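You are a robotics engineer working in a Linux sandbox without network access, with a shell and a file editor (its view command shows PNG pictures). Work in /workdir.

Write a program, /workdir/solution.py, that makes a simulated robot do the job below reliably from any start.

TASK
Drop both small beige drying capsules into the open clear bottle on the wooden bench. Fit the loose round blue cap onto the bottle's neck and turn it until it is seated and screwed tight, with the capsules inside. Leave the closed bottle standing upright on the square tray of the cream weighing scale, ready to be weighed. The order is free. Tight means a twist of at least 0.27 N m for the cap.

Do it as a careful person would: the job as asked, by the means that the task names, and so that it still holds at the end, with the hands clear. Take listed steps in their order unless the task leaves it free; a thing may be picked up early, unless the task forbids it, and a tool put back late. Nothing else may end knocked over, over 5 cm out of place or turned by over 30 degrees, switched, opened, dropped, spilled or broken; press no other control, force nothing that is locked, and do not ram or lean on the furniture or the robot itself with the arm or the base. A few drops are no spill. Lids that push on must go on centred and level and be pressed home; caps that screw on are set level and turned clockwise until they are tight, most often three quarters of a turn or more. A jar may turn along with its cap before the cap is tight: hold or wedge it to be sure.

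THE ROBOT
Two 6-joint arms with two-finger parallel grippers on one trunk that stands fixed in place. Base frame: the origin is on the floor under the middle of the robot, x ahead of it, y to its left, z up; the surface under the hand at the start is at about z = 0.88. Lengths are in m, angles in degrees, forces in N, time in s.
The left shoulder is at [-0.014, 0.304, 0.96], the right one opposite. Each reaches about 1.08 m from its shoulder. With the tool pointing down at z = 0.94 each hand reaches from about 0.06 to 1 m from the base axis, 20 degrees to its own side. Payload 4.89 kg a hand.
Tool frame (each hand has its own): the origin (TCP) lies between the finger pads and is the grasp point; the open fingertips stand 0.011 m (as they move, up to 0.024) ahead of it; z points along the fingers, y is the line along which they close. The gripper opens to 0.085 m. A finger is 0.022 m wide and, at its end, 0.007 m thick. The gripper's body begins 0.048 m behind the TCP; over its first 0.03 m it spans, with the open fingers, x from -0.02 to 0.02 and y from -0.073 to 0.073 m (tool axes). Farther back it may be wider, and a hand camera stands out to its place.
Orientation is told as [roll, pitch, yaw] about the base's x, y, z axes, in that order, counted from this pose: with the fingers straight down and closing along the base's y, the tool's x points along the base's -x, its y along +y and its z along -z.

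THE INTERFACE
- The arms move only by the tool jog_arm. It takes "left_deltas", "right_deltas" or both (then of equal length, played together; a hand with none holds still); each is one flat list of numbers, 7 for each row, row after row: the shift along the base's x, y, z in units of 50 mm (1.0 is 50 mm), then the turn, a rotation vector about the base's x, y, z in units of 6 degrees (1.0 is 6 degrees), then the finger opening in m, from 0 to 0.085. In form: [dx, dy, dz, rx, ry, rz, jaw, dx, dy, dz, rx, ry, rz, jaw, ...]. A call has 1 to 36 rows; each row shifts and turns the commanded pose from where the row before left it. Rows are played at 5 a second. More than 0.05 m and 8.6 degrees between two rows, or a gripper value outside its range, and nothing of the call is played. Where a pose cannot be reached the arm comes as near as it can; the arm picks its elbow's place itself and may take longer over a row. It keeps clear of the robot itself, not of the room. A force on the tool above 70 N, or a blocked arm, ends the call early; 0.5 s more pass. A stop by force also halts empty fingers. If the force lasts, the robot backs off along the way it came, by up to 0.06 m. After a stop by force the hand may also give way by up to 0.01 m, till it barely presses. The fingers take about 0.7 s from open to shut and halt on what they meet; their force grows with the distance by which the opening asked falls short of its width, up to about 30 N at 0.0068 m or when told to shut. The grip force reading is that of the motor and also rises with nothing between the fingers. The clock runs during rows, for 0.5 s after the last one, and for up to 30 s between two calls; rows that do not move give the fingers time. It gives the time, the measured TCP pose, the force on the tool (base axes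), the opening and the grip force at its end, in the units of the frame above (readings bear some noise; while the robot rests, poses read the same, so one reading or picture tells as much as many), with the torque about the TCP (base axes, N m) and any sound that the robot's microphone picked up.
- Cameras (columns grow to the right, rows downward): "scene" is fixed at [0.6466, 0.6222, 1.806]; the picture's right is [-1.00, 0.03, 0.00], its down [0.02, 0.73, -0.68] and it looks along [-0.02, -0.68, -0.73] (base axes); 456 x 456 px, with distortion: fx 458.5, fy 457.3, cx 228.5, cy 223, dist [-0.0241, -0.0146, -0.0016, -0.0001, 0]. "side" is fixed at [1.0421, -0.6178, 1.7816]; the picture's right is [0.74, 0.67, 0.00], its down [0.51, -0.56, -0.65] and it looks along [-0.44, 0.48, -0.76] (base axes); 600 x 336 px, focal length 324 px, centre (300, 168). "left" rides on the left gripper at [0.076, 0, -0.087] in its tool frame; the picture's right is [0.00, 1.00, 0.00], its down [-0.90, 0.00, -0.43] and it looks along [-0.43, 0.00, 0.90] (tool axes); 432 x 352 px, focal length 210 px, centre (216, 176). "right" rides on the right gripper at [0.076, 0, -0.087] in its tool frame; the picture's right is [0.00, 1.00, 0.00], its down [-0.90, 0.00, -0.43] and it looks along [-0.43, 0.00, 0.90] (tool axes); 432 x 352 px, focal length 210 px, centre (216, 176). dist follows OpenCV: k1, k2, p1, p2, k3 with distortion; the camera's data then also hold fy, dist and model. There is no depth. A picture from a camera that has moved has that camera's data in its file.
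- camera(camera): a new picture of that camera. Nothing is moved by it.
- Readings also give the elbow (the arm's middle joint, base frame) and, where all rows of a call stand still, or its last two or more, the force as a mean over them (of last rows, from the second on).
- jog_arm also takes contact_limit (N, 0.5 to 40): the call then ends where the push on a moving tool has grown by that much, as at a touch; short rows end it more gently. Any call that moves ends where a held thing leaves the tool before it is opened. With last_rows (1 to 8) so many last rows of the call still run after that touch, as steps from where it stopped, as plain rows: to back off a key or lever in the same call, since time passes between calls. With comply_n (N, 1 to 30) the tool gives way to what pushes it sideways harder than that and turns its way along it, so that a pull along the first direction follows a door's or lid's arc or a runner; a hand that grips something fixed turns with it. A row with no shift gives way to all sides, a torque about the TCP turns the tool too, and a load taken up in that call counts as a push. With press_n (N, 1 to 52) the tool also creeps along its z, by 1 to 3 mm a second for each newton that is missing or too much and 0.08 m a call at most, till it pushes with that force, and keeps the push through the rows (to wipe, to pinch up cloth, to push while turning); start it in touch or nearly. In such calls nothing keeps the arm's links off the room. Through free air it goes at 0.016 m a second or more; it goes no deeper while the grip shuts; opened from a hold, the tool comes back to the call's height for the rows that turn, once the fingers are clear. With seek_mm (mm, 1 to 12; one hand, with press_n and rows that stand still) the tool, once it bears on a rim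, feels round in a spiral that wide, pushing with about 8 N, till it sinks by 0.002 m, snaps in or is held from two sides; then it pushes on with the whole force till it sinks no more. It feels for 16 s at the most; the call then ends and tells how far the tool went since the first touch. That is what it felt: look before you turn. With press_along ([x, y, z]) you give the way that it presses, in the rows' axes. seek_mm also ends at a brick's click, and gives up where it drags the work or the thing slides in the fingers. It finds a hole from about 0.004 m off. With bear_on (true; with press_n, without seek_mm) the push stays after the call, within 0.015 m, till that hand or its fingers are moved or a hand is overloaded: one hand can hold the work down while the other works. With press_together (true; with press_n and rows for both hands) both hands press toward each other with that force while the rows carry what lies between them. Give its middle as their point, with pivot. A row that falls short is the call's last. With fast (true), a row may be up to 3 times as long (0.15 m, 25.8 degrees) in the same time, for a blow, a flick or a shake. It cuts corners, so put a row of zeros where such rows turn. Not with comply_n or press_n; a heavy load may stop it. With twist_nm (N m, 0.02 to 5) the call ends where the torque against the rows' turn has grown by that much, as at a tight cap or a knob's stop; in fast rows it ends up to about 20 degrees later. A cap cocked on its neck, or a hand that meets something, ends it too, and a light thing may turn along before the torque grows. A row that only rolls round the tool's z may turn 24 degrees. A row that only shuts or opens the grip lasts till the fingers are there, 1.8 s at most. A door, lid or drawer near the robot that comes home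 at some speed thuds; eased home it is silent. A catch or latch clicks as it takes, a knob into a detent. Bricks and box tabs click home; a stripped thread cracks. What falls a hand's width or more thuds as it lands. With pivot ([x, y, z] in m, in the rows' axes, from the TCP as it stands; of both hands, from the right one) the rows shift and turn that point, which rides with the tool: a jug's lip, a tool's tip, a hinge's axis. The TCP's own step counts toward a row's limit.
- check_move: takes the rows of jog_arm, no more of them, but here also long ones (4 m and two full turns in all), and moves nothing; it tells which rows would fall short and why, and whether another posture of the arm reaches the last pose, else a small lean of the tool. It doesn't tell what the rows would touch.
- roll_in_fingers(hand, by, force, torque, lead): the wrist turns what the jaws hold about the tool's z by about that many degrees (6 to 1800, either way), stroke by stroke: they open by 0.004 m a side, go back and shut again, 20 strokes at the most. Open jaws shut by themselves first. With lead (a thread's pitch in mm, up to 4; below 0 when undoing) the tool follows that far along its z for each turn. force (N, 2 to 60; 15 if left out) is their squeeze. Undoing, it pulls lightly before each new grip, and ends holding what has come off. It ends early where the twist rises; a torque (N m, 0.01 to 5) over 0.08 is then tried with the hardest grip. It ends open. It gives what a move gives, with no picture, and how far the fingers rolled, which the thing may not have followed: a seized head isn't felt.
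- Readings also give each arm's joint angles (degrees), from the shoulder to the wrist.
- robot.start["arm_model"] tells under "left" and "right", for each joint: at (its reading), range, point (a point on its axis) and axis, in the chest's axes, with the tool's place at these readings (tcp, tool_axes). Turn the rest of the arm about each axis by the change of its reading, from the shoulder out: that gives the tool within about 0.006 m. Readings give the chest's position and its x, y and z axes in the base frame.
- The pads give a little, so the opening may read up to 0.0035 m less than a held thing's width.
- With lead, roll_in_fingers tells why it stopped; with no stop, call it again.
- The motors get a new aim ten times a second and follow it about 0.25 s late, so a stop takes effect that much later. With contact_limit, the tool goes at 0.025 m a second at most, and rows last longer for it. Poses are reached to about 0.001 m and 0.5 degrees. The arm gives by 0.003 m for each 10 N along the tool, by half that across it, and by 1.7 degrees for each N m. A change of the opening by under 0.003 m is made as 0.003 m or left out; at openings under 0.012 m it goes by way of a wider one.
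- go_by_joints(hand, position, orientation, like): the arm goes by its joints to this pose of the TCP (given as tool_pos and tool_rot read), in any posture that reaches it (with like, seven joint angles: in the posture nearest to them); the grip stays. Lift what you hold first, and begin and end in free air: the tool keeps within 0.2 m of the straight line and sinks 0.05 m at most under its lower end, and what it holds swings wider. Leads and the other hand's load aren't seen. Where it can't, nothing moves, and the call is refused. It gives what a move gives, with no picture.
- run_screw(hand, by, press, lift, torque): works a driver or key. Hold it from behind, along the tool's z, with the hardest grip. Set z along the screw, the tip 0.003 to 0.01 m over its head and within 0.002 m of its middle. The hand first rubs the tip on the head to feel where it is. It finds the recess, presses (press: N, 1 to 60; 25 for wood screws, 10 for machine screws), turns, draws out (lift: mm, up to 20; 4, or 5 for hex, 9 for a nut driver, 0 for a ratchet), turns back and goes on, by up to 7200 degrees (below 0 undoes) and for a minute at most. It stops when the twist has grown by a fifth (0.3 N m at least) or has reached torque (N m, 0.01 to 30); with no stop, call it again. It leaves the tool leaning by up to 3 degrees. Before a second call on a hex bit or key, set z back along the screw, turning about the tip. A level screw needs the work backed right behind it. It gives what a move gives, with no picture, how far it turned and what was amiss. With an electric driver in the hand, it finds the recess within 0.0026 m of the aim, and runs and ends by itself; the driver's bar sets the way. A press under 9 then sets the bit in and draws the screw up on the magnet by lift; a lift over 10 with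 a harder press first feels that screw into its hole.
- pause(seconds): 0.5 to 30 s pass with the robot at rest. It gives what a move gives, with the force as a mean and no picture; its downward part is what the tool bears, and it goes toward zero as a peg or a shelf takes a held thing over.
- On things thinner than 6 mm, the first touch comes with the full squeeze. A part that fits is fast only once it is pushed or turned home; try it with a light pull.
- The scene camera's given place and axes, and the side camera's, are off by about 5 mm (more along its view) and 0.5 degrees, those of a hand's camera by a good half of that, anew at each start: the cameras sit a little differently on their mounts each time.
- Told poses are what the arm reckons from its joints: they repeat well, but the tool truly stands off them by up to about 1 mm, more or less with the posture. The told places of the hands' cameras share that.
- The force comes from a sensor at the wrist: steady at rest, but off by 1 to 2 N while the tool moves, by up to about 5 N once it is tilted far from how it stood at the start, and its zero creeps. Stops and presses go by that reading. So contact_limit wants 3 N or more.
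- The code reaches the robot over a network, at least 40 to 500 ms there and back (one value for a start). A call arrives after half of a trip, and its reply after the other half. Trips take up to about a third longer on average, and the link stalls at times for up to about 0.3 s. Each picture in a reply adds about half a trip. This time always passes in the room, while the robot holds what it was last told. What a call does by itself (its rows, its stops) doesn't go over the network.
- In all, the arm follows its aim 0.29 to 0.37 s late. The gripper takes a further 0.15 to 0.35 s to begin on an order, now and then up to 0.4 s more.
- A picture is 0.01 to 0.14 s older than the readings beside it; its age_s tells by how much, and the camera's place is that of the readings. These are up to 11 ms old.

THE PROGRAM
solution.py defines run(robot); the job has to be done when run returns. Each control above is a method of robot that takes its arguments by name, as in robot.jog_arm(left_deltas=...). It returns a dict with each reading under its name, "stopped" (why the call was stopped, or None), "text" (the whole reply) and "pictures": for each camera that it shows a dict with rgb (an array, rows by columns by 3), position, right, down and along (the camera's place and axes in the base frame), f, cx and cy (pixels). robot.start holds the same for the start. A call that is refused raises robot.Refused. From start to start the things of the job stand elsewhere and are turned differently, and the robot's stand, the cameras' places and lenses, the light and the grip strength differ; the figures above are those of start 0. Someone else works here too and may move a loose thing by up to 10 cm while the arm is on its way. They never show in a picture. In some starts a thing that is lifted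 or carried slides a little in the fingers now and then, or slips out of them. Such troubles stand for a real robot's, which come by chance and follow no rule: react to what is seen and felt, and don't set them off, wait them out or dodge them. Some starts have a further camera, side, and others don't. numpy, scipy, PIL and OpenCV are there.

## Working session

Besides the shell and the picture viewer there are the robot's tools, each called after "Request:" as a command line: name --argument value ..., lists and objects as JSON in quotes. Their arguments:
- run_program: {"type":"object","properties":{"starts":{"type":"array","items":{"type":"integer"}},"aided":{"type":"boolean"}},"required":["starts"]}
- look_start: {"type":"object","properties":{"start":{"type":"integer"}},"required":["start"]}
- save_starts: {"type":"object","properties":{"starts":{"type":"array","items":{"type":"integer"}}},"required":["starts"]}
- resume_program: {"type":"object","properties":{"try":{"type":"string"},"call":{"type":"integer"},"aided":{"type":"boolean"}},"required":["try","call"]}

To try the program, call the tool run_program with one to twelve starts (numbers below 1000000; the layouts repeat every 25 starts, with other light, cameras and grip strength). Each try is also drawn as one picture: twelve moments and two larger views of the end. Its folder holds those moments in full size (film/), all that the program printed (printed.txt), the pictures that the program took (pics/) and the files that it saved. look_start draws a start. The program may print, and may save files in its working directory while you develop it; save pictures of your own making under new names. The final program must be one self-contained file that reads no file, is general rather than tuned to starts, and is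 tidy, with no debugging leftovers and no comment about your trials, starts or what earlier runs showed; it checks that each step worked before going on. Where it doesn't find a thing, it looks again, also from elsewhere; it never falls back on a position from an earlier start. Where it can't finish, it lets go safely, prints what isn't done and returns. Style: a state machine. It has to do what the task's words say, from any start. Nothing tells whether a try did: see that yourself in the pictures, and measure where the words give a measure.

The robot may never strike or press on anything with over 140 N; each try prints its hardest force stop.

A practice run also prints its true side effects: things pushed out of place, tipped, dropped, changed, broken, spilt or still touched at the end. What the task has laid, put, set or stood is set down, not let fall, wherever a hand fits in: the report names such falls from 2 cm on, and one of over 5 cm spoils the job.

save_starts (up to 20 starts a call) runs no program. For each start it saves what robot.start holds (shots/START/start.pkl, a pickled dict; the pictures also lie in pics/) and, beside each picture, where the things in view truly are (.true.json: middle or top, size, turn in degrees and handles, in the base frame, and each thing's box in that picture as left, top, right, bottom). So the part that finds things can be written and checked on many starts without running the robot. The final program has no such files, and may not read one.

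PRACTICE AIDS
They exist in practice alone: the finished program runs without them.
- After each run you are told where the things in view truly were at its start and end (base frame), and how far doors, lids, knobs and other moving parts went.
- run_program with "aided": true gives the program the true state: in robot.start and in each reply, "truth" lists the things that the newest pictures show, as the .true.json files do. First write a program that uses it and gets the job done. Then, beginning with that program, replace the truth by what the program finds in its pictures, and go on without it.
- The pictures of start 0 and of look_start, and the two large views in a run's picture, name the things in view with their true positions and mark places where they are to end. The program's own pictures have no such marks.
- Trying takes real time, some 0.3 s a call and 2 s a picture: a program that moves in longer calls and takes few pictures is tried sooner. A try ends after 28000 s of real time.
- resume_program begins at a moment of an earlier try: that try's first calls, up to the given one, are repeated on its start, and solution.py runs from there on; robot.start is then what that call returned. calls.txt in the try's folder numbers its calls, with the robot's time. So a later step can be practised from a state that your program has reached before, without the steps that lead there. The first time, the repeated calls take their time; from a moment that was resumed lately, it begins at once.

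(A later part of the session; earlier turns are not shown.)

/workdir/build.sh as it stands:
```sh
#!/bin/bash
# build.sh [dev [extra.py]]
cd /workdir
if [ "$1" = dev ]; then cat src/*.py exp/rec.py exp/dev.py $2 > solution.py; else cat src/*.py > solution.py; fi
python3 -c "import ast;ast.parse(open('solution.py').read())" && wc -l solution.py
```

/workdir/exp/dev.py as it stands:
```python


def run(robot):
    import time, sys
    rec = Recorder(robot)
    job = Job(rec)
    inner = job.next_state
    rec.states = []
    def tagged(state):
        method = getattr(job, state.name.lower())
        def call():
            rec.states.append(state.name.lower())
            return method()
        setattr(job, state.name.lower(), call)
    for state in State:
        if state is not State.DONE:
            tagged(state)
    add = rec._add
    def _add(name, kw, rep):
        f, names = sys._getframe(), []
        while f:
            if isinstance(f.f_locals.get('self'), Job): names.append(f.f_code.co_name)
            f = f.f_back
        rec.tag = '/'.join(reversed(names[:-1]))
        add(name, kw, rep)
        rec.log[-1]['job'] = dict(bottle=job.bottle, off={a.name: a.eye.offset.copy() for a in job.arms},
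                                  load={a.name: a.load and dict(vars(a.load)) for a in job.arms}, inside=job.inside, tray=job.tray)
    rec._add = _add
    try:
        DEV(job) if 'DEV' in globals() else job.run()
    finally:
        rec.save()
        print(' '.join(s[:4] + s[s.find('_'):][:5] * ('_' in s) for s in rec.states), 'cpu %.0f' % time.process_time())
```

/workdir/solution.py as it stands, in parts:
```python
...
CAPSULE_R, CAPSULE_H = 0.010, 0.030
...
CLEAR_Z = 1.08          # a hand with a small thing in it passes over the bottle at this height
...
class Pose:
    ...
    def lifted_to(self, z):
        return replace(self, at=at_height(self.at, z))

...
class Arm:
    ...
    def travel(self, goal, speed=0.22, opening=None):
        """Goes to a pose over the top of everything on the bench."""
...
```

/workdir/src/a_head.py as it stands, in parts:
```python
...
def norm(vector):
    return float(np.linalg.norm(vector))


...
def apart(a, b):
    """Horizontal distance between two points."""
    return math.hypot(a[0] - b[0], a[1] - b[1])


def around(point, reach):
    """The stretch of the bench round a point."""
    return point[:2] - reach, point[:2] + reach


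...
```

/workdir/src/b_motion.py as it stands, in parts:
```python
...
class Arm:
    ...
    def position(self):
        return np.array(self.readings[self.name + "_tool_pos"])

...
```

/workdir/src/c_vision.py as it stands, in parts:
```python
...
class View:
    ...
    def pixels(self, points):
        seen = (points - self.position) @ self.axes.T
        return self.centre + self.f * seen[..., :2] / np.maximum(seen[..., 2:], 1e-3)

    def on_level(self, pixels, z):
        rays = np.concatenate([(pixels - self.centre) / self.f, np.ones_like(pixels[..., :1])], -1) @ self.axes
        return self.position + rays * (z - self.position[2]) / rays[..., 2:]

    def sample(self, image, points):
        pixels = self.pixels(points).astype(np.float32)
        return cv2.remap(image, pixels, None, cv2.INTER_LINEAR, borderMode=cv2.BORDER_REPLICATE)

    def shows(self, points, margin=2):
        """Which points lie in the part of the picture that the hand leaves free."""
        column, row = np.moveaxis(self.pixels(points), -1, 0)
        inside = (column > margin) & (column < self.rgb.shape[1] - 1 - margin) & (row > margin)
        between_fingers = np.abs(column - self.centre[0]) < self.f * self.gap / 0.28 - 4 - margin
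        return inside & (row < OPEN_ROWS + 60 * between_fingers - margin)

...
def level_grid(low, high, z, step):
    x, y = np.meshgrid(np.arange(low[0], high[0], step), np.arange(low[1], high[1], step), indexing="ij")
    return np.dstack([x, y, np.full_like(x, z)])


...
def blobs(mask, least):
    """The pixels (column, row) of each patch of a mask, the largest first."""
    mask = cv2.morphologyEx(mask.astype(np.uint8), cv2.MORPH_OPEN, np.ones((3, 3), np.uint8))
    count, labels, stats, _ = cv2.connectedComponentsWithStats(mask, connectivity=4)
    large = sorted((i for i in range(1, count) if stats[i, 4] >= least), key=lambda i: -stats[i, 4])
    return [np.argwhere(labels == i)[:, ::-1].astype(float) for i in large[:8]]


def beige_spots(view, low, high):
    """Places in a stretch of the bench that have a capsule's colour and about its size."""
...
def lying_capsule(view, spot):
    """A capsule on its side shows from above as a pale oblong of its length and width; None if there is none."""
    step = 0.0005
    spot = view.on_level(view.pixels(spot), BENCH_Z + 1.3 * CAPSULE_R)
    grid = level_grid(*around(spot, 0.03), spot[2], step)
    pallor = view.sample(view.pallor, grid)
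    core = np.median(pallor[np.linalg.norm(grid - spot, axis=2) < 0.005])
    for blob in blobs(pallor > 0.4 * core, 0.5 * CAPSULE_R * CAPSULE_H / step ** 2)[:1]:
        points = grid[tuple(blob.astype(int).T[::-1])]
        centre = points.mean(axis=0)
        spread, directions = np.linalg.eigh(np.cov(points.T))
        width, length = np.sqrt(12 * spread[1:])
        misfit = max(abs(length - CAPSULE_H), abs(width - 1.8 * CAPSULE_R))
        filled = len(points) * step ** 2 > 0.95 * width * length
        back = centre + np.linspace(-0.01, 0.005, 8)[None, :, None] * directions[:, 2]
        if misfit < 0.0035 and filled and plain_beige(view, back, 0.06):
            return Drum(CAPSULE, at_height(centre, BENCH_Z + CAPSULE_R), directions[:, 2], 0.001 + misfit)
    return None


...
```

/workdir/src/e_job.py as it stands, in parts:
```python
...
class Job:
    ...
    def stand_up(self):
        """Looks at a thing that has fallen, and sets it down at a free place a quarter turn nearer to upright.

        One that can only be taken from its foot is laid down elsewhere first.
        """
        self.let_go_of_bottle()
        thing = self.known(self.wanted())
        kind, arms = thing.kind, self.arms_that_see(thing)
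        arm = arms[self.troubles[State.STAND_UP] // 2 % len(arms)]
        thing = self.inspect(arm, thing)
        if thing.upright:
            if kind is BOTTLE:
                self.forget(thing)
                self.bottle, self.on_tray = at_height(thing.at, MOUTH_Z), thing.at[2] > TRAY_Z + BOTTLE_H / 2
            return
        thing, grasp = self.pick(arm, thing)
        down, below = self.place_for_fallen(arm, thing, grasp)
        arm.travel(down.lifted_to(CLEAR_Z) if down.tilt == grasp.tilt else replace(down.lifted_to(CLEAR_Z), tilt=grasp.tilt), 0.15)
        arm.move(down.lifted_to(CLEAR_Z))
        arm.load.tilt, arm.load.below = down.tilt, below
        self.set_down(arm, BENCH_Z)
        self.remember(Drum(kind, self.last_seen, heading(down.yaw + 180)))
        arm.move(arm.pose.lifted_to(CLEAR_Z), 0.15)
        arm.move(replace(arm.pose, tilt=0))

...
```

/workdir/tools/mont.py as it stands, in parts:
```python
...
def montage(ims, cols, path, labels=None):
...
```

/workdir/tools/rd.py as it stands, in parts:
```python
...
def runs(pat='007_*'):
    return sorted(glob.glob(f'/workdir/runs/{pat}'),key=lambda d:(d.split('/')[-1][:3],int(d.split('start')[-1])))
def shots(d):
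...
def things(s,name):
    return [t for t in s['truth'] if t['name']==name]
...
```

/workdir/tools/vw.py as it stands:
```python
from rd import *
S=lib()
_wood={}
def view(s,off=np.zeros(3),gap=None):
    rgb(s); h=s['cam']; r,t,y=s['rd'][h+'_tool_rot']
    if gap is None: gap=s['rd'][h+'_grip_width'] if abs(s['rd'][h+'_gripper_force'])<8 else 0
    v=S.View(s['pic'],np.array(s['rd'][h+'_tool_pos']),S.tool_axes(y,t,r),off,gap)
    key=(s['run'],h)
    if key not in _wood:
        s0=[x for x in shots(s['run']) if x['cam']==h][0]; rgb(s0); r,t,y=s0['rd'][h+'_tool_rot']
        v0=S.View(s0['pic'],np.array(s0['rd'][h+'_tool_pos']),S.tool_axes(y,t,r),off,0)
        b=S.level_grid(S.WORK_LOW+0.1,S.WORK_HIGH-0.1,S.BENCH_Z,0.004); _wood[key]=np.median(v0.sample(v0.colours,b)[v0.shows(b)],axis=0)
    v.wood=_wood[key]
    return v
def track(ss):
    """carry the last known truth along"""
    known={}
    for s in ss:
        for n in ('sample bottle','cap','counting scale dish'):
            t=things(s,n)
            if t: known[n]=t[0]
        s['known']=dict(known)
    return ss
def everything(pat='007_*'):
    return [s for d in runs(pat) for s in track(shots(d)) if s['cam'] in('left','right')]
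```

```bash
                    return top
                if moved < 0.012:
                    self.calibrate(arm, top)
        self.last_seen, self.bottle = self.bottle, None
        raise Trouble("the bottle is no longer where it was")

    def calibrate(self, arm, ring):
        """Finds how the hand's camera sits on its mount, by looking at the mouth from several sides."""
        rings, ahead = [ring], facing(arm, self.bottle)

        def towards(side):
            poses = (vantage(arm, self.bottle, ahead + share * (side - ahead)) for share in (1, 0.7, 0.4))
            return next(filter(None, poses), None)

        slanting = vantage(arm, self.bottle, ahead, looks=((-15, 34), (-30, 42)))
        for pose in filter(None, (towards(-90), slanting, towards(90))):
            arm.travel(pose)
            rings += see_mouths(arm.eye.look(), *around(self.bottle, 0.012))[:1]
        mouth = arm.eye.calibrate(rings) if len(rings) > 1 else None
        if mouth is not None:
            self.bottle = mouth

    def check_mouth(self, arm):
        """Makes sure that the bottle has not been moved; the hand may hide much of its top."""
        view = arm.eye.look()
        top = trace_ring(view, self.bottle) if self.closure is Closure.OFF else self.see_closed_top(view, 0.03)
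        if not top or top.quality < 0.38 or apart(top.at, self.bottle) > 0.004:
            raise Trouble("the bottle is no longer where it was")

    def inspect(self, arm, thing):
        """Looks at a loose thing from straight above, from other sides too if it does not show."""
        self.use(arm)
        self.forget(thing)
        self.last_seen = thing.at
        for turn in (0, 0, 60, -60):
            pose = vantage(arm, thing.at, facing(arm, thing.at) + turn, max(CLEAR_Z, thing.at[2] + 0.09))
            if pose is None:
                continue
            arm.travel(pose, opening=thing.kind.opening)
            seen = self.spot(arm, thing)
            if seen and apart(seen.at, thing.at) < 0.03:
                self.remember(seen)
                return seen
            thing = seen or thing
        raise Trouble("it is no longer where it was")

    def spot(self, arm, thing, like=None):
        """A thing as the hand's camera now shows it, near where it was, or None."""
        seen = self.see(thing.kind, arm.eye.look(), *around(thing.at, 0.12), like)
        return min(seen, key=lambda other: apart(other.at, thing.at), default=None)

    def follow_cap(self, view):
        """Measures where the held cap now is, as it may have slid in the fingers."""
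        arm = self.left
        cap = see_cap_near(view, arm.load_at)
        if cap:
            arm.load.place = arm.axes.T @ (cap.at - arm.position)
        return arm.load_at

    def follow_bottle(self):
        """Measures by its cap where the held bottle's foot now is, as it may have slid in the fingers."""
        arm = self.right
        cap = see_cap_near(arm.eye.look(), arm.load_at + CAP_TIGHT * UP)
        if cap:
            arm.load.place = arm.axes.T @ (at_height(arm.load_at, cap.at[2] - CAP_TIGHT) - arm.position)
        return arm.load_at

    # ------------------------------------------------------------ choosing

    def arms_that_see(self, thing):
        """The arms that can look at a thing from above, the nearer one first."""
        able = [arm for arm in self.arms if vantage(arm, thing.at, facing(arm, thing.at))]
        return sorted(able or self.arms, key=lambda arm: apart(arm.chain.base, thing.at))

    def workable(self, mouth):
        """Whether the right hand can hold a bottle that stands there, and the left one turn its cap."""
        turning = [Pose(at_height(mouth, z) + 0.02 * heading(yaw), yaw)
                   for z in (MOUTH_Z, CLEAR_Z) for yaw in (-90, 90)]
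        return self.left.reaches(*turning) and len(side_grasps(self.right, mouth)) >= 6

    def loose_posts(self):
        return np.reshape([thing.post for thing in self.things], (-1, 4))

    def own_posts(self):
        """The job's things on the bench, and the hand that holds the bottle, as posts."""
        posts = [] if self.bottle is None else bottle_posts(self.bottle)
        if self.holding_bottle:
            posts += hand_posts(self.right.pose, self.right.width)
        return np.vstack([self.loose_posts(), np.reshape(posts, (-1, 4))])

    def plan_pick(self, arm, thing):
        """The grasp that leaves most room round the hand."""
        kind, posts, clutter = thing.kind, self.own_posts(), self.clutter.posts(thing.middle, 0.2)
        if thing.upright:
            tilts = feeding_tilts(arm, self.bottle) if kind is CAPSULE else [0]
            grasps = top_grasps(arm, thing.at + kind.rise * UP, tilts)
        else:
            grasps = fallen_grasps(arm, thing)

        def merit(pose):
            room = min(clearance(pose, kind.opening, posts), 0.015)
            room += 0.4 * min(clearance(pose, kind.opening, clutter), 0.01)
            strain = 2e-4 * abs(pose.tilt) + 2e-5 * abs(pose.yaw - facing(arm, thing.at))
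            return room - strain - 0.01 * (self.failed_near(pose) + from_its_foot(pose, thing))

        for pose in sorted(grasps, key=merit, reverse=True):
            if clearance(pose, kind.opening, posts) > 0.001 and arm.reaches(pose, pose.lifted_to(CLEAR_Z)):
                return pose
        self.bottle_in_way = self.bottle is not None and apart(thing.at, self.bottle) < 0.14
        self.remember(thing)
        raise Trouble("the hand cannot get at it")

    def plan_hold(self):
        """The side grasp that is easiest on the arm and keeps off the cap and the clutter."""
        posts = np.vstack([self.clutter.posts(self.bottle, 0.4), self.loose_posts()])

        def cost(option):
            grasp, strain = option
            room = min(clearance(grasp.backed(back), WIDE, posts) for back in (0, STAND_OFF / 2, STAND_OFF))
            merit = 5000 * min(room, 0.008) + 2000 * min(self.room_for_cap(grasp), 0.01)
            return strain + 40 * self.failed_near(grasp) - merit

        options = side_grasps(self.right, self.bottle)
        if not options:
            raise Trouble("the right hand cannot get at it")
        return min(options, key=cost)[0]

    def room_for_cap(self, hold):
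        """The room that a hold on the bottle leaves for the other hand at the cap."""
        cap = self.known(CAP)
        return clearance(hold, WIDE, [(*cap.at[:2], 0.05, CLEAR_Z)] if cap else [])

    def failed_near(self, pose):
        return sum(norm(pose.at - failed.at) < 0.02 and abs(pose.yaw - failed.yaw) < 20
                   for failed in self.failed_grasps)

    def free_places(self, near, room, things):
        """Places in the middle of the bench with room round them, and more round the job's things; the nearest first."""
        posts = np.vstack([self.clutter.posts(near, 1.0), things + [0, 0, 0.06, 0]])
        places = level_grid((0.36, -0.12), (0.63, 0.25), BENCH_Z, 0.02).reshape(-1, 3)
        return sorted(places, key=lambda place: apart(place, near) + 30 * max(0.0, room - gap(place, posts)))

    def place_for_bottle(self):
        """A free place where the bottle can be worked on, and how far it has to be lifted on the way."""
        places = self.free_places(self.bottle, BOTTLE_R + 0.035, self.loose_posts())
        spot = next((place for place in places if self.workable(at_height(place, MOUTH_Z))), None)
        if spot is None:
            raise Trouble("there is no free place for it")
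        posts = np.vstack([self.clutter.posts(self.bottle, 1.0), self.loose_posts()])
        way = np.linspace(self.bottle[:2], spot[:2], 30)
        in_the_way = np.linalg.norm(way[:, None] - posts[:, :2], axis=2).min(axis=0) < BOTTLE_R + 0.008 + posts[:, 2]
        return spot, posts[in_the_way, 3].max(initial=BENCH_Z) - BENCH_Z + 0.015

    def place_for_fallen(self, arm, thing, grasp):
        """The pose in which a hand sets a fallen thing down, and the height of the thing's middle then."""
        kind, turning = thing.kind, not from_its_foot(grasp, thing)
        stands = turning and thing.lying
        below = kind.height / 2 if stands else kind.radius
        room = 0.035 + (kind.radius if stands else kind.height / 2)
        for place in self.free_places(thing.middle, room, self.own_posts())[:80]:
            middle, posts = place + below * UP, np.vstack([self.clutter.posts(place, 0.35), self.own_posts()])
            if stands and kind is BOTTLE and not self.workable(at_height(place, MOUTH_Z)):
                continue
            for yaw in facing(arm, place) + np.array([0, 20, -20, 40, -40, 60, -60]):
                down = Pose(middle, yaw, kind.lean + 90 * turning).backed(kind.lead)
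                again = fallen_grasp(arm, kind, middle, yaw + 180 * (not turning))
                roomy = min(clearance(pose, kind.opening, posts) for pose in (down, again)) > 0.006
                if roomy and arm.reaches(down, again, down.lifted_to(CLEAR_Z), again.lifted_to(CLEAR_Z)):
                    return down, below
        raise Trouble("there is no free place for it")

    # ------------------------------------------------------------ handling

    def park(self, arm):
        rest = SIDE_REST if arm.sideways else arm.rest
        if norm(arm.position - rest.at) > 0.01:
            arm.travel(rest)

    def use(self, arm):
        """Readies an arm for work from above, with the other one out of its way or at the bottle."""
        other = self.left if arm is self.right else self.right
        if not (other is self.right and self.holding_bottle):
            self.park(other)
        if arm.sideways:
            self.park(arm)
            arm.swing(replace(SIDE_REST, yaw=0, tilt=0))

    def close_in(self, arm, goal):
        """Goes the last stretch to a grasp slowly, ready to stop at a touch."""
        if arm.feel(goal.at - arm.position, 5, 0.005):
            self.failed_grasps.append(goal)
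            raise Trouble("the hand touched something on the way")

    def pick(self, arm, thing):
        """Takes a loose thing from above, after a last look from just over it; returns how it lay and the grasp."""
        kind = thing.kind
        for _ in range(4):
            self.forget(thing)
            self.last_seen = thing.middle
            grasp = self.plan_pick(arm, thing)
            over = grasp.shifted((0.025 + max(kind.radius, 0.02)) * UP)
            if thing.upright:
                arm.travel(over)
            else:
                arm.travel(over.lifted_to(max(CLEAR_Z, over.at[2])))
                self.close_in(arm, over)
            seen = thing if thing.lying and kind is CAPSULE else self.spot(arm, thing, thing)
            if seen is None:
                break
            if apart(seen.middle, thing.middle) < 0.004 + 0.004 * seen.lying and seen.axis @ thing.axis > 0.99:
                self.close_in(arm, grasp.shifted(seen.middle - thing.middle))
                arm.take(kind, 2 * kind.radius, seen.middle, grasp.tilt, kind.radius if seen.lying else kind.height / 2)
                self.things = [known for known in self.things if kind is CAPSULE or known.kind is not kind]
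                return seen, grasp
            thing = seen
        raise Trouble("it is no longer where it was")

    def regrip_cap(self):
        """Takes the cap on the neck afresh, squarely and with the wrist wound back."""
        arm = self.left
        grasp = Pose(at_height(self.bottle, min(arm.position[2], BENCH_Z + CAP_SET + PAD_AHEAD)), 90)
        if arm.load:
            arm.release(0.057)
            arm.move(grasp)
        else:
            arm.travel(grasp.shifted(0.04 * UP), opening=CAP.opening)
            self.close_in(arm, grasp)
        arm.take(CAP, 2 * CAP_R, grasp.at - PAD_AHEAD * UP, 0, CAP_H / 2)

    def set_down(self, arm, floor):
        """Lowers a load onto a surface and lets go once that bears it."""
        height = arm.load_at[2] - arm.load.below - floor
        if height > 0.025:
            arm.move(arm.pose.shifted((0.024 - height) * UP), 0.08)
        if not arm.feel(-0.06 * UP, 4, 0.002):
            raise Trouble("nothing bears it")
        self.last_seen = arm.load_at
        arm.release(arm.load.kind.opening)

    def let_go_of_bottle(self):
        if self.holding_bottle:
            self.right.release(WIDE)
            self.withdraw(self.right)

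    def withdraw(self, arm):
        """Takes a hand up and out of the way of the things on the bench."""
        if arm.sideways and arm.position[2] < SIDE_CLEAR_Z - 0.01:
            back = [arm.pose.backed(distance) for distance in (STAND_OFF, 0.04, 0.0)]
            arm.move(next(filter(arm.reaches, back), arm.pose), 0.1)
            arm.move(arm.pose.lifted_to(SIDE_CLEAR_Z))
        elif arm.position[2] < CLEAR_Z - 0.005:
            arm.move(arm.pose.lifted_to(CLEAR_Z), 0.15)

    # ------------------------------------------------------------ when things go wrong

    def recover(self, state, trouble):
        """Brings the hands back into free air. What they hold is set down if it keeps giving trouble."""
        afresh = state in (State.STAND_UP, State.SHIFT_BOTTLE) or self.troubles[state] % 2 == 0
        for _ in range(3):
            if isinstance(trouble, Slipped):
                self.lose(trouble)
            try:
                self.left.call("pause", seconds=2)
                for arm in self.arms:
                    at_bottle = arm.load and (arm.sideways or self.closure is Closure.LOOSE)
                    if not arm.load:
                        arm.grip(WIDE if arm.sideways else max(arm.opening, CAP.opening))
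                    elif afresh and not at_bottle:
                        self.put_away(arm)
                    if not at_bottle:
                        self.withdraw(arm)
                return
            except Trouble as further:
                trouble = further

    def lose(self, slip):
        self.last_seen = slip.where
        if slip.kind is BOTTLE:
            self.bottle = None
        if slip.kind is CAPSULE and self.bottle is not None and apart(slip.where, self.bottle) < 0.05:
            self.perhaps_inside += 1

    def put_away(self, arm):
        """Sets what a hand holds down on the bench: the bottle where it was taken, else at a free place."""
        kind = arm.load.kind
        if kind is CAP and self.closure is not Closure.OFF:
            arm.release(CAP.opening)
            return
        if arm.load_at[2] - arm.load.below > BENCH_Z + 0.005:
            if kind is BOTTLE and self.bottle is not None:
                spot = at_height(self.bottle, arm.load_at[2])
                arm.move(arm.bearing_load(spot, arm.pose.yaw), 0.12)
            else:
                self.withdraw(arm)
                self.let_go_of_bottle()
                self.use(arm)
                spot = self.free_places(arm.position, 0.035 + kind.height / 2, self.own_posts())[0]
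                arm.travel(arm.bearing_load(spot, facing(arm, spot)).lifted_to(CLEAR_Z), 0.15)
        self.set_down(arm, BENCH_Z)

    def give_up(self):
        """Sets down what the hands hold, takes them clear and tells what is left to do."""
        for arm in (self.right, self.left):
            try:
                if arm.load:
                    self.put_away(arm)
                self.withdraw(arm)
            except Trouble as trouble:
                print(f"Could not clear the {arm.name} hand: {trouble}.")
        undone = [f"{2 - self.inside} of the capsules did not get into the bottle"] * (self.inside < 2)
        undone += [self.closure.value] * (self.closure is not Closure.TIGHT)
        print("Not done: " + "; ".join(undone + ["the bottle does not stand on the tray"]) + ".")


def run(robot):
    Job(robot).run()
E
python3 - <<'E'
p='/workdir/src/a_head.py'; s=open(p).read()
s=s.replace('''# The part of the bench that the hands work on.
WORK_LOW, WORK_HIGH = np.array([0.19, -0.50]), np.array([0.84, 0.40])
''','''# The part of the bench that the hands work on, and the part that is searched for what has fallen.
WORK_LOW, WORK_HIGH = np.array([0.19, -0.50]), np.array([0.84, 0.40])
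SEARCH_LOW, SEARCH_HIGH = np.array([0.16, -0.60]), np.array([1.08, 0.55])
''')
open(p,'w').write(s)
p='/workdir/src/c_vision.py'; s=open(p).read()
s=s.replace("@dataclass\nclass Drum:","@dataclass(eq=False)\nclass Drum:")
s=s.replace("spots = beige_spots(view, np.maximum(low, WORK_LOW - 0.05), np.minimum(high, WORK_HIGH))","spots = beige_spots(view, low, np.minimum(high, [WORK_HIGH[0], math.inf]))")
open(p,'w').write(s)
E
cat > /tmp/ev.py <<'E'
import sys; sys.path.insert(0,'/workdir/tools')
from vw import *
import collections
from multiprocessing import Pool
def work(d):
    out=[]
    ss=track(shots(d))
    for s in ss:
        if s['cam'] not in('left','right') or s['tag']=='start': continue
        h=s['cam']
        if abs(s['rd'][h+'_gripper_force'])>8 or s['rd'][h+'_tool_rot'][1]>50: continue
        if '009' in d and not(s['tag'].startswith('survey') or 'inspect' in s['tag']): continue
        if '009' in d and int(s['name'].split(':')[1][:3])>135: continue
        v=view(s); T=[t for t in things(s,'desiccant capsule')]
        b=np.array(s['known']['sample bottle']['centre'])
        f=[x for x in S.see_capsules(v,S.SEARCH_LOW,S.SEARCH_HIGH) if S.apart(x.at,b)>0.04]
        used=[]
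        for t in T:
            c=np.array(t['centre'])
            if S.apart(c,b)<0.04 or c[2]>0.9 or not v.shows(c,12): continue
            lying=c[2]<0.893; m=[x for x in f if S.apart(x.at,c)<0.012]; used+=m
            sl=np.degrees(np.arctan2(S.apart(v.position,c),v.position[2]-c[2]))
            out.append(('L' if lying else 'U', (m[0].lying and 'l' or 'u') if m else '-', s['name'],round(sl),round(S.norm(v.position-c),2), m and (round(S.apart(m[0].at,c)*1e3,1),round(S.bearing(m[0].axis)%180),round(m[0].misfit*1e3,1))))
        for x in f:
            if not any(x is u for u in used) and not any(S.apart(x.at,t['centre'])<0.012 for t in T): out.append(('FP',x.lying and 'l' or 'u',s['name'],x.at.round(2).tolist()))
    return out
with Pool(2) as p: R=[x for o in p.map(work,runs('009_*')+runs('010_*')) for x in o]
print(collections.Counter(r[:2] for r in R))
for r in R:
    if r[0]=='FP' or (r[0]=='L' and r[3]<32): print(*r)
E
python3 /tmp/ev.py | sed 's/np.float64//g'
```

```text
Counter({('U', 'u'): 202, ('L', 'l'): 44, ('FP', 'u'): 17, ('L', 'u'): 13, ('L', '-'): 6, ('FP', 'l'): 2})
FP u 14:015_r [0.52, 0.13, 0.9]
FP u 17:004_l [0.7, -0.01, 0.9]
FP l 20:013_r [0.62, -0.32, 0.89]
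FP l 1:009_l [0.7, 0.05, 0.89]
L l 1:064_l 10 0.28 (2.0, 140, (2.9))
L l 1:079_l 14 0.39 (1.9, 137, (3.4))
L l 1:081_l 14 0.29 (2.2, 139, (3.9))
L l 1:084_l 14 0.29 (1.9, 140, (3.8))
L l 1:086_l 14 0.29 (1.3, 139, (3.5))
L l 1:089_l 24 0.3 (2.5, 137, (2.2))
L l 1:091_l 23 0.3 (2.5, 137, (2.2))
L l 1:120_l 8 0.38 (1.6, 139, (3.0))
L l 1:122_l 12 0.28 (1.8, 139, (2.7))
L l 1:124_l 12 0.28 (0.7, 139, (3.0))
L l 1:127_l 25 0.31 (2.7, 138, (2.8))
L l 1:129_l 26 0.25 (2.4, 138, (3.1))
L l 1:131_l 21 0.25 (1.9, 141, (3.5))
L l 1:149_l 8 0.38 (1.6, 139, (3.2))
L l 1:151_l 12 0.28 (1.9, 140, (2.7))
L l 1:154_l 12 0.28 (0.7, 139, (3.2))
L l 1:156_l 24 0.31 (2.6, 139, (2.7))
L u 1:158_l 18 0.4 (6.2, 0, (0.2))
L u 1:160_l 12 0.47 (4.4, 0, (0.2))
FP u 1:165_l [0.81, -0.05, 0.9]
L l 5:064_l 27 0.31 (0.4, 55, (4.1))
FP u 5:073_r [0.43, -0.07, 0.9]
L u 5:078_r 14 0.39 (5.9, 0, (0.4))
L l 5:081_r 14 0.29 (3.7, 52, (2.8))
L l 5:083_r 14 0.29 (1.6, 53, (2.7))
L l 5:086_r 14 0.29 (3.4, 53, (3.2))
FP u 5:121_l [0.43, -0.04, 0.9]
FP u 5:128_l [0.44, -0.03, 0.9]
FP u 5:150_l [0.43, -0.04, 0.9]
FP u 5:150_l [0.43, -0.04, 0.9]
FP u 5:157_l [0.44, -0.03, 0.9]
FP u 5:159_l [0.42, -0.04, 0.9]
L - 5:161_l 30 0.53 []
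FP u 5:161_l [0.43, -0.04, 0.9]
L u 5:163_l 25 0.5 (5.0, 0, (0.2))
FP u 5:163_l [0.84, 0.1, 0.9]
L u 5:169_r 26 0.51 (9.2, 0, (0.2))
L u 5:171_r 19 0.49 (6.1, 0, (0.0))
L - 6:048_r 15 0.29 []
L l 6:068_r 14 0.29 (2.2, 90, (4.4))
L l 6:070_r 14 0.29 (3.0, 89, (4.0))
L l 10:047_l 13 0.28 (2.9, 7, (3.2))
L l 10:066_l 14 0.39 (3.0, 7, (3.5))
L l 10:069_l 14 0.29 (2.8, 7, (2.9))
L l 10:071_l 14 0.29 (2.6, 8, (3.0))
L l 10:074_l 14 0.29 (2.2, 5, (3.0))
FP u 10:078_r [0.42, 0.0, 0.9]
L l 10:089_l 30 0.32 (2.9, 6, (3.2))
L l 10:091_l 31 0.32 (2.8, 6, (3.3))
L u 10:120_l 20 0.4 (7.1, 0, (0.2))
FP u 10:120_l [0.43, 0.03, 0.9]
L l 10:122_l 26 0.31 (2.2, 7, (3.2))
L l 10:149_l 20 0.4 (2.8, 5, (3.0))
L l 10:151_l 25 0.31 (2.6, 7, (3.0))
L u 10:158_l 26 0.42 (10.8, 0, (0.2))
FP u 10:158_l [0.42, 0.03, 0.9]
L u 10:160_l 24 0.5 (8.9, 0, (0.2))
L u 10:163_l 17 0.48 (7.6, 0, (0.4))
FP u 10:165_l [0.81, -0.09, 0.9]
L u 10:168_r 31 0.53 (11.7, 0, (0.2))
L l 10:170_r 27 0.51 (3.7, 6, (2.2))
FP u 14:006_l [0.82, 0.0, 0.9]
L l 14:062_r 13 0.28 (1.7, 9, (3.5))
```

```bash
cd /workdir; wc -l src/*.py; cat > /tmp/ev2.py <<'E'
import sys; sys.path.insert(0,'/workdir/tools')
from vw import *
ims=[];L=[]
for d in runs('010_*'):
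    for s in track(shots(d)):
        if s['cam'] not in('left','right') or s['tag']=='start': continue
        h=s['cam']
        for t in things(s,'desiccant capsule'):
            c=np.array(t['centre'])
            if c[2]>0.893 or c[2]<0.87 or S.norm(np.array(s['pic']['position'])-c)>0.32: continue
            v=view(s)
            sl=np.degrees(np.arctan2(S.apart(v.position,c),v.position[2]-c[2]))
            if not v.shows(c,12) or sl>16: continue
            sp=[p for p in S.beige_spots(v,*S.around(c,0.12)) if S.apart(p,c)<0.025]
            step=0.0005; spot=v.on_level(v.pixels(sp[0]),0.893) if sp else c
            g=S.level_grid(*S.around(spot,0.03),0.893,step); P=v.sample(v.pallor,g)
            core=np.median(P[np.linalg.norm(g-spot,axis=2)<0.005])
            b=S.blobs(P>0.4*core,600)[0]; pts=g[tuple(b.astype(int).T[::-1])]
            w,l=np.sqrt(12*np.linalg.eigvalsh(np.cov(pts.T))[1:])
            print(s['name'],len(sp),'core %.2f w %.1f l %.1f fill %.2f'%(core,w*1e3,l*1e3,len(pts)*step**2/w/l),S.lying_capsule(v,sp[0]) is not None if sp else None)
            ims.append(v.sample(v.rgb,g).astype(np.uint8)); L.append(s['name'])
montage(ims,9,'view/a.png',L)
E
python3 /tmp/ev2.py
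```

```text
  100 src/a_head.py
  287 src/b_motion.py
  500 src/c_vision.py
   79 src/d_plan.py
  719 src/e_job.py
 1685 total
1:064_l 1 core 0.59 w 16.6 l 31.8 fill 0.99 True
1:081_l 2 core 0.51 w 15.1 l 31.3 fill 1.00 True
1:084_l 2 core 0.49 w 15.3 l 31.7 fill 0.99 True
1:086_l 1 core 0.49 w 15.5 l 30.9 fill 1.01 True
1:122_l 1 core 0.57 w 16.5 l 31.6 fill 0.99 True
1:124_l 2 core 0.56 w 16.2 l 32.0 fill 1.00 True
1:151_l 1 core 0.55 w 16.3 l 31.6 fill 0.99 True
1:154_l 2 core 0.56 w 16.1 l 32.3 fill 0.99 True
5:081_r 1 core 0.46 w 16.2 l 31.5 fill 1.00 True
5:083_r 2 core 0.48 w 16.5 l 31.7 fill 0.99 True
5:086_r 2 core 0.44 w 15.8 l 31.8 fill 0.99 True
6:048_r 2 core 0.43 w 14.2 l 31.1 fill 1.00 False
6:068_r 2 core 0.43 w 14.8 l 31.0 fill 1.00 True
6:070_r 2 core 0.44 w 14.9 l 30.8 fill 1.00 True
10:047_l 2 core 0.49 w 15.9 l 30.6 fill 1.00 True
10:069_l 2 core 0.51 w 15.9 l 30.5 fill 1.00 True
10:071_l 2 core 0.54 w 16.0 l 30.9 fill 0.99 True
10:074_l 2 core 0.51 w 15.9 l 30.7 fill 0.99 True
14:062_r 1 core 0.52 w 15.5 l 30.8 fill 0.99 True
```

View /workdir/view/a.png

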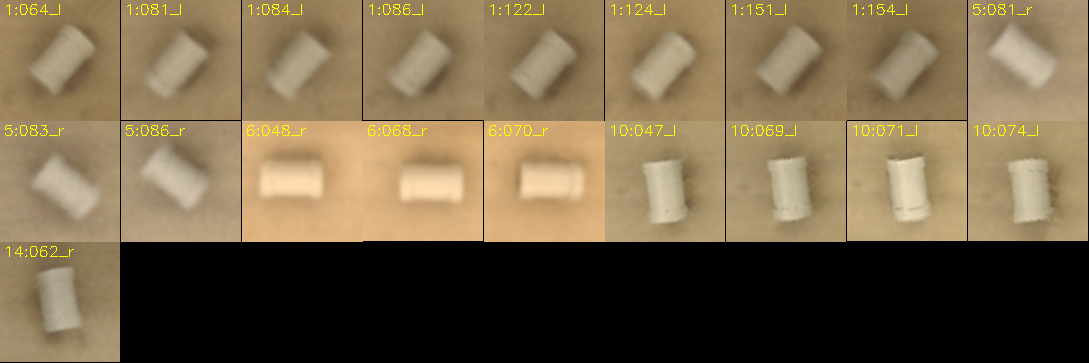

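```bash
cd /workdir; python3 - <<'E'
def edit(p,*pairs):
    s=open(p).read()
    for a,b in pairs:
        assert s.count(a)==1,a
        s=s.replace(a,b)
    open(p,'w').write(s)
edit('src/c_vision.py',("max(abs(length - CAPSULE_H), abs(width - 1.8 * CAPSULE_R))","max(abs(length - 1.04 * CAPSULE_H), abs(width - 1.6 * CAPSULE_R))"),
 ('"""A capsule on its side shows from above as a pale oblong of its length and width; None if there is none."""','"""A capsule on its side shows from above as a pale oblong with shaded flanks; None if there is none."""'))
edit('src/e_job.py',("arm.travel(down.lifted_to(CLEAR_Z) if down.tilt == grasp.tilt else replace(down.lifted_to(CLEAR_Z), tilt=grasp.tilt), 0.15)","arm.travel(replace(down, tilt=grasp.tilt).lifted_to(CLEAR_Z), 0.15)"),
 ("for turn in (0, 0, 60, -60):","for turn in (0, 60, -60, 0):"))
E
cat > tools/edit.py <<'E'
def edit(p,*pairs):
    p='/workdir/src/'+p; s=open(p).read()
    for a,b in pairs:
        assert s.count(a)==1,(s.count(a),a)
        s=s.replace(a,b)
    open(p,'w').write(s)
E
sed -i 's/a.load and dict(vars(a.load))/a.load and dict(place=a.load.place.copy(), tilt=a.load.tilt)/' exp/dev.py
./build.sh dev; python3 -m pyflakes solution.py 2>/dev/null | head
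```

```text
1741 solution.py
```

Request:
run_program --starts '[8,9,12,3]' --aided true

```text
start 8: the program ran to its end; ended at 250 s after 127 calls; force stops 0; side effects: none; picture: runs/012_start8/film.png
truly, at the start (base frame, m): desiccant capsule middle [0.329, -0.13, 0.895], turned 171.0 degrees; sample bottle middle [0.366, 0.06, 0.948], turned 143.0 degrees; desiccant capsule middle [0.266, 0.071, 0.895], turned 100.0 degrees; counting scale dish top [0.92, -0.17, 0.975], turned -90.0 degrees; cap middle [0.337, 0.19, 0.893], turned -90.0 degrees; ground spacer middle [0.507, 0.2, 0.886], turned -78.0 degrees; sanding block middle [0.427, 0.31, 0.895], turned -10.0 degrees; hex bolt middle [0.53, -0.174, 0.887], turned -89.0 degrees; large nut middle [0.542, -0.096, 0.888], turned -96.0 degrees
truly, at the end (base frame, m): desiccant capsule middle [0.921, -0.157, 0.988], turned -42.0 degrees; sample bottle middle [0.918, -0.168, 1.042], turned 114.0 degrees; desiccant capsule middle [0.928, -0.178, 0.988], turned 137.0 degrees; counting scale dish top [0.92, -0.17, 0.974], turned -90.0 degrees; cap middle [0.918, -0.168, 1.103], turned -53.0 degrees; counting scale zero button middle [0.755, -0.195, 0.93], slid to -0.0 (shut 0.0, open 0.004); counting scale piece dial middle [0.748, -0.258, 0.922], turned to 0.0 degrees (shut 0.0, open 180.0); counting scale pan middle [0.92, -0.17, 0.978], slid to 0.0011 (shut -0.003, open 0.014); counting scale switch middle [0.82, -0.312, 0.922], turned to -0.0 degrees (shut 0.0, open 90.0); hex bolt middle [0.653, -0.174, 0.887], turned -83.0 degrees; large nut middle [0.632, -0.096, 0.888], turned -97.0 degrees; hex bolt middle [0.619, -0.306, 0.887], turned -96.0 degrees; large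 nut middle [0.679, -0.05, 0.888], turned -86.0 degrees; large nut middle [0.633, -0.05, 0.888], turned -96.0 degrees; hex bolt middle [0.568, -0.307, 0.887], turned -91.0 degrees; hex bolt middle [0.53, -0.174, 0.887], turned -89.0 degrees
truly, parts that move: thickness gauge switch turns from 0 (shut) to 90 (open) degrees: 0 at the start, 0 to 0 on the way, 0 at the end; thickness gauge lever turns from 0 (shut) to 70 (open) degrees: -0 at the start, -0 to -0 on the way, -0 at the end; hand tapper crank turns from 0 (shut) to 2345 (open) degrees: 0 at the start, 0 to 0 on the way, 0 at the end; thickness gauge plunger slides from 0 (shut) to 58 (open) mm: -0 at the start, -0 to -0 on the way, -0 at the end; hand tapper spindle slides from 0 (shut) to 11 (open) mm: 0 at the start, 0 to 0 on the way, 0 at the end; hand tapper carriage slides from 0 (shut) to 100 (open) mm: 0 at the start, 0 to 0 on the way, 0 at the end; hand tapper oiler button slides from 0 (shut) to 4 (open) mm: -0 at the start, -0 to -0 on the way, -0 at the end; dowel collar steel dowel slides from 0 (shut) to 13 (open) mm: 0 at the start, 0 to 0 on the way, 0 at the end
The cap went round by 411 degrees and took 0.48 N m.
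Done: the closed bottle stands on the tray with both capsules in it.
surv find_tray pick_caps drop_caps pick_caps drop_caps hold_bott pick_cap seat_cap scre_cap carr_bott cpu 4

start 9: the program ran to its end; ended at 302 s after 127 calls; force stops 0; side effects: none; picture: runs/012_start9/film.png
truly, at the start (base frame, m): desiccant capsule middle [0.26, -0.053, 0.895], turned 174.0 degrees; sample bottle middle [0.409, 0.089, 0.948], turned -104.0 degrees; desiccant capsule middle [0.493, 0.016, 0.895], turned -69.0 degrees; counting scale dish top [0.87, -0.12, 0.975], turned -90.0 degrees; cap middle [0.372, 0.24, 0.893], turned -90.0 degrees; hex bolt middle [0.48, -0.124, 0.887], turned -89.0 degrees; hex bolt middle [0.518, -0.257, 0.887], turned -91.0 degrees; large nut middle [0.492, -0.046, 0.888], turned -96.0 degrees; ground spacer middle [0.542, 0.25, 0.886], turned -78.0 degrees; hex bolt middle [0.569, -0.256, 0.887], turned -96.0 degrees; sanding block middle [0.462, 0.36, 0.895], turned -10.0 degrees; hex bolt middle [0.603, -0.124, 0.887], turned -83.0 degrees; large nut middle [0.582, -0.046, 0.888], turned -97.0 degrees; counting scale zero button middle [0.705, -0.145, 0.93], slid to -0.0 (shut 0.0, open 0.004); counting scale piece dial middle [0.698, -0.208, 0.922], turned to 0.0 degrees (shut 0.0, open 180.0); large nut middle [0.583, 0.0, 0.888], turned -96.0 degrees
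truly, at the end (base frame, m): desiccant capsule middle [0.867, -0.123, 0.994], turned 147.0 degrees; sample bottle middle [0.858, -0.122, 1.042], turned -136.0 degrees; desiccant capsule middle [0.845, -0.115, 0.988], turned 138.0 degrees; counting scale dish top [0.87, -0.12, 0.974], turned -90.0 degrees; cap middle [0.858, -0.122, 1.103], turned -70.0 degrees; counting scale zero button middle [0.705, -0.145, 0.93], slid to -0.0 (shut 0.0, open 0.004); counting scale piece dial middle [0.698, -0.208, 0.922], turned to 0.0 degrees (shut 0.0, open 180.0); counting scale pan middle [0.87, -0.12, 0.978], slid to 0.0011 (shut -0.003, open 0.014); counting scale switch middle [0.77, -0.262, 0.922], turned to -0.0 degrees (shut 0.0, open 90.0); hex bolt middle [0.603, -0.124, 0.887], turned -83.0 degrees; hex bolt middle [0.569, -0.256, 0.887], turned -96.0 degrees; large nut middle [0.582, -0.046, 0.888], turned -97.0 degrees; large nut middle [0.629, 0.0, 0.888], turned -86.0 degrees; hex bolt middle [0.518, -0.257, 0.887], turned -91.0 degrees; large nut middle [0.583, 0.0, 0.888], turned -96.0 degrees; hex bolt middle [0.48, -0.124, 0.887], turned -89.0 degrees
truly, parts that move: counting scale zero button slides from 0 (shut) to 4 (open) mm: -0 at the start, -0 to -0 on the way, -0 at the end; counting scale piece dial turns from 0 (shut) to 180 (open) degrees: 0 at the start, 0 to 0 on the way, 0 at the end; thickness gauge switch turns from 0 (shut) to 90 (open) degrees: 0 at the start, 0 to 0 on the way, 0 at the end; thickness gauge lever turns from 0 (shut) to 70 (open) degrees: -0 at the start, -0 to -0 on the way, -0 at the end; thickness gauge plunger slides from 0 (shut) to 58 (open) mm: -0 at the start, -0 to -0 on the way, -0 at the end; hand tapper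 crank turns from 0 (shut) to 2345 (open) degrees: 0 at the start, 0 to 0 on the way, 0 at the end; hand tapper spindle slides from 0 (shut) to 11 (open) mm: 0 at the start, 0 to 0 on the way, 0 at the end; dowel collar steel dowel slides from 0 (shut) to 13 (open) mm: 0 at the start, 0 to 0 on the way, 0 at the end
The cap went round by 410 degrees and took 0.51 N m.
Done: the closed bottle stands on the tray with both capsules in it.
surv find_tray pick_caps drop_caps pick_caps drop_caps hold_bott pick_cap seat_cap scre_cap carr_bott cpu 5

start 12: the program ran to its end; ended at 255 s after 123 calls; force stops 0; side effects: none; picture: runs/012_start12/film.png
truly, at the start (base frame, m): desiccant capsule middle [0.462, -0.204, 0.895], turned 42.0 degrees; sample bottle middle [0.659, 0.054, 0.948], turned -2.0 degrees; desiccant capsule middle [0.383, 0.035, 0.895], turned -66.0 degrees; counting scale dish top [0.92, -0.17, 0.975], turned -90.0 degrees; cap middle [0.541, 0.19, 0.893], turned -90.0 degrees; sanding block middle [0.631, 0.31, 0.895], turned -10.0 degrees; ground spacer middle [0.711, 0.2, 0.886], turned -78.0 degrees; thickness gauge switch middle [0.873, 0.13, 1.058], turned to 0.0 degrees (shut 0.0, open 90.0); square nut blank middle [0.55, 0.43, 0.885], turned -90.0 degrees; hand tapper crank middle [0.91, 0.347, 1.134], turned to 0.0 degrees (shut 0.0, open 2345.0); large nut middle [0.633, -0.05, 0.888], turned -96.0 degrees; thickness gauge lever middle [0.928, 0.072, 1.152], turned to -0.0 degrees (shut 0.0, open 70.0); square nut blank middle [0.61, 0.48, 0.885], turned -90.0 degrees; thickness gauge plunger middle [0.91, 0.13, 1.021], slid to -0.0 (shut 0.0, open 0.058); large nut middle [0.679, -0.05, 0.888], turned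 -86.0 degrees; large nut middle [0.542, -0.096, 0.888], turned -96.0 degrees
truly, at the end (base frame, m): desiccant capsule middle [0.899, -0.172, 0.994], turned -67.0 degrees; sample bottle middle [0.919, -0.173, 1.042], turned -22.0 degrees; desiccant capsule middle [0.926, -0.156, 0.994], turned -88.0 degrees; counting scale dish top [0.92, -0.17, 0.974], turned -90.0 degrees; cap middle [0.919, -0.173, 1.103], turned -61.0 degrees; counting scale zero button middle [0.755, -0.195, 0.93], slid to -0.0 (shut 0.0, open 0.004); counting scale piece dial middle [0.748, -0.258, 0.922], turned to 0.0 degrees (shut 0.0, open 180.0); counting scale pan middle [0.92, -0.17, 0.978], slid to 0.0011 (shut -0.003, open 0.014); counting scale switch middle [0.82, -0.312, 0.922], turned to -0.0 degrees (shut 0.0, open 90.0); hex bolt middle [0.653, -0.174, 0.887], turned -83.0 degrees; large nut middle [0.632, -0.096, 0.888], turned -97.0 degrees; hex bolt middle [0.619, -0.306, 0.887], turned -96.0 degrees; large nut middle [0.679, -0.05, 0.888], turned -86.0 degrees; large nut middle [0.633, -0.05, 0.888], turned -96.0 degrees; hex bolt middle [0.568, -0.307, 0.887], turned -91.0 degrees; hex bolt middle [0.53, -0.174, 0.887], turned -89.0 degrees
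truly, parts that move: thickness gauge switch turns from 0 (shut) to 90 (open) degrees: 0 at the start, 0 to 0 on the way, 0 at the end; hand tapper crank turns from 0 (shut) to 2345 (open) degrees: 0 at the start, 0 to 0 on the way, 0 at the end; thickness gauge lever turns from 0 (shut) to 70 (open) degrees: -0 at the start, -0 to -0 on the way, -0 at the end; thickness gauge plunger slides from 0 (shut) to 58 (open) mm: -0 at the start, -0 to -0 on the way, -0 at the end; hand tapper spindle slides from 0 (shut) to 11 (open) mm: 0 at the start, 0 to 0 on the way, 0 at the end; dowel collar steel dowel slides from 0 (shut) to 13 (open) mm: 0 at the start, 0 to 0 on the way, 0 at the end; bush housing bronze bush slides from 0 (shut) to 17 (open) mm: 0 at the start, 0 to 0 on the way, 0 at the end; counting scale zero button slides from 0 (shut) to 4 (open) mm: -0 at the start, -0 to -0 on the way, -0 at the end
The cap went round by 409 degrees and took 0.48 N m.
Done: the closed bottle stands on the tray with both capsules in it.
surv find_tray pick_caps drop_caps pick_caps drop_caps hold_bott pick_cap seat_cap scre_cap carr_bott cpu 5

start 3: the program ran to its end; ended at 313 s after 150 calls; force stops 0; side effects: none; picture: runs/012_start3/film.png
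truly, at the start (base frame, m): desiccant capsule middle [0.261, -0.155, 0.895], turned -52.0 degrees; sample bottle middle [0.537, 0.059, 0.948], turned -62.0 degrees; desiccant capsule middle [0.413, -0.122, 0.895], turned 114.0 degrees; counting scale dish top [0.92, -0.22, 0.975], turned -90.0 degrees; cap middle [0.376, 0.14, 0.893], turned -90.0 degrees; hex bolt middle [0.53, -0.224, 0.887], turned -89.0 degrees; large nut middle [0.542, -0.147, 0.888], turned -96.0 degrees; sanding block middle [0.466, 0.26, 0.895], turned -10.0 degrees; ground spacer middle [0.546, 0.15, 0.886], turned -78.0 degrees; large nut middle [0.632, -0.146, 0.888], turned -97.0 degrees; hex bolt middle [0.568, -0.357, 0.887], turned -91.0 degrees; large nut middle [0.633, -0.1, 0.888], turned -96.0 degrees; hex bolt middle [0.653, -0.224, 0.887], turned -83.0 degrees; hex bolt middle [0.619, -0.357, 0.887], turned -96.0 degrees; large nut middle [0.679, -0.101, 0.888], turned -86.0 degrees
truly, at the end (base frame, m): desiccant capsule middle [0.907, -0.241, 0.994], turned -168.0 degrees; sample bottle middle [0.913, -0.221, 1.042], turned -105.0 degrees; desiccant capsule middle [0.893, -0.216, 0.994], turned -3.0 degrees; counting scale dish top [0.92, -0.22, 0.974], turned -90.0 degrees; cap middle [0.913, -0.221, 1.103], turned -62.0 degrees; counting scale zero button middle [0.755, -0.245, 0.93], slid to -0.0 (shut 0.0, open 0.004); counting scale piece dial middle [0.748, -0.308, 0.922], turned to 0.0 degrees (shut 0.0, open 180.0); counting scale pan middle [0.92, -0.22, 0.978], slid to 0.001 (shut -0.003, open 0.014); counting scale switch middle [0.82, -0.362, 0.922], turned to -0.0 degrees (shut 0.0, open 90.0); hex bolt middle [0.653, -0.224, 0.887], turned -83.0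 degrees; large nut middle [0.632, -0.146, 0.888], turned -97.0 degrees; large nut middle [0.679, -0.101, 0.888], turned -86.0 degrees; hex bolt middle [0.619, -0.357, 0.887], turned -96.0 degrees; large nut middle [0.633, -0.1, 0.888], turned -96.0 degrees; hex bolt middle [0.568, -0.357, 0.887], turned -91.0 degrees; hex bolt middle [0.53, -0.224, 0.887], turned -89.0 degrees
truly, parts that move: thickness gauge switch turns from 0 (shut) to 90 (open) degrees: 0 at the start, 0 to 0 on the way, 0 at the end; thickness gauge lever turns from 0 (shut) to 70 (open) degrees: -0 at the start, -0 to -0 on the way, -0 at the end; hand tapper crank turns from 0 (shut) to 2345 (open) degrees: 0 at the start, 0 to 0 on the way, 0 at the end; thickness gauge plunger slides from 0 (shut) to 58 (open) mm: -0 at the start, -0 to -0 on the way, -0 at the end; hand tapper spindle slides from 0 (shut) to 11 (open) mm: 0 at the start, 0 to 0 on the way, 0 at the end; hand tapper carriage slides from 0 (shut) to 100 (open) mm: 0 at the start, 0 to 0 on the way, 0 at the end; hand tapper oiler button slides from 0 (shut) to 4 (open) mm: -0 at the start, -0 to -0 on the way, -0 at the end; counting scale zero button slides from 0 (shut) to 4 (open) mm: -0 at the start, -0 to -0 on the way, -0 at the end
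The cap went round by 410 degrees and took 0.48 N m.
Could not stand the bottle on the tray: the bottle slipped out of the fingers.
Done: the closed bottle stands on the tray with both capsules in it.
surv find_tray pick_caps drop_caps pick_caps drop_caps hold_bott pick_cap hold_bott seat_cap scre_cap carr_bott surv stan_up hold_bott carr_bott cpu 6
```

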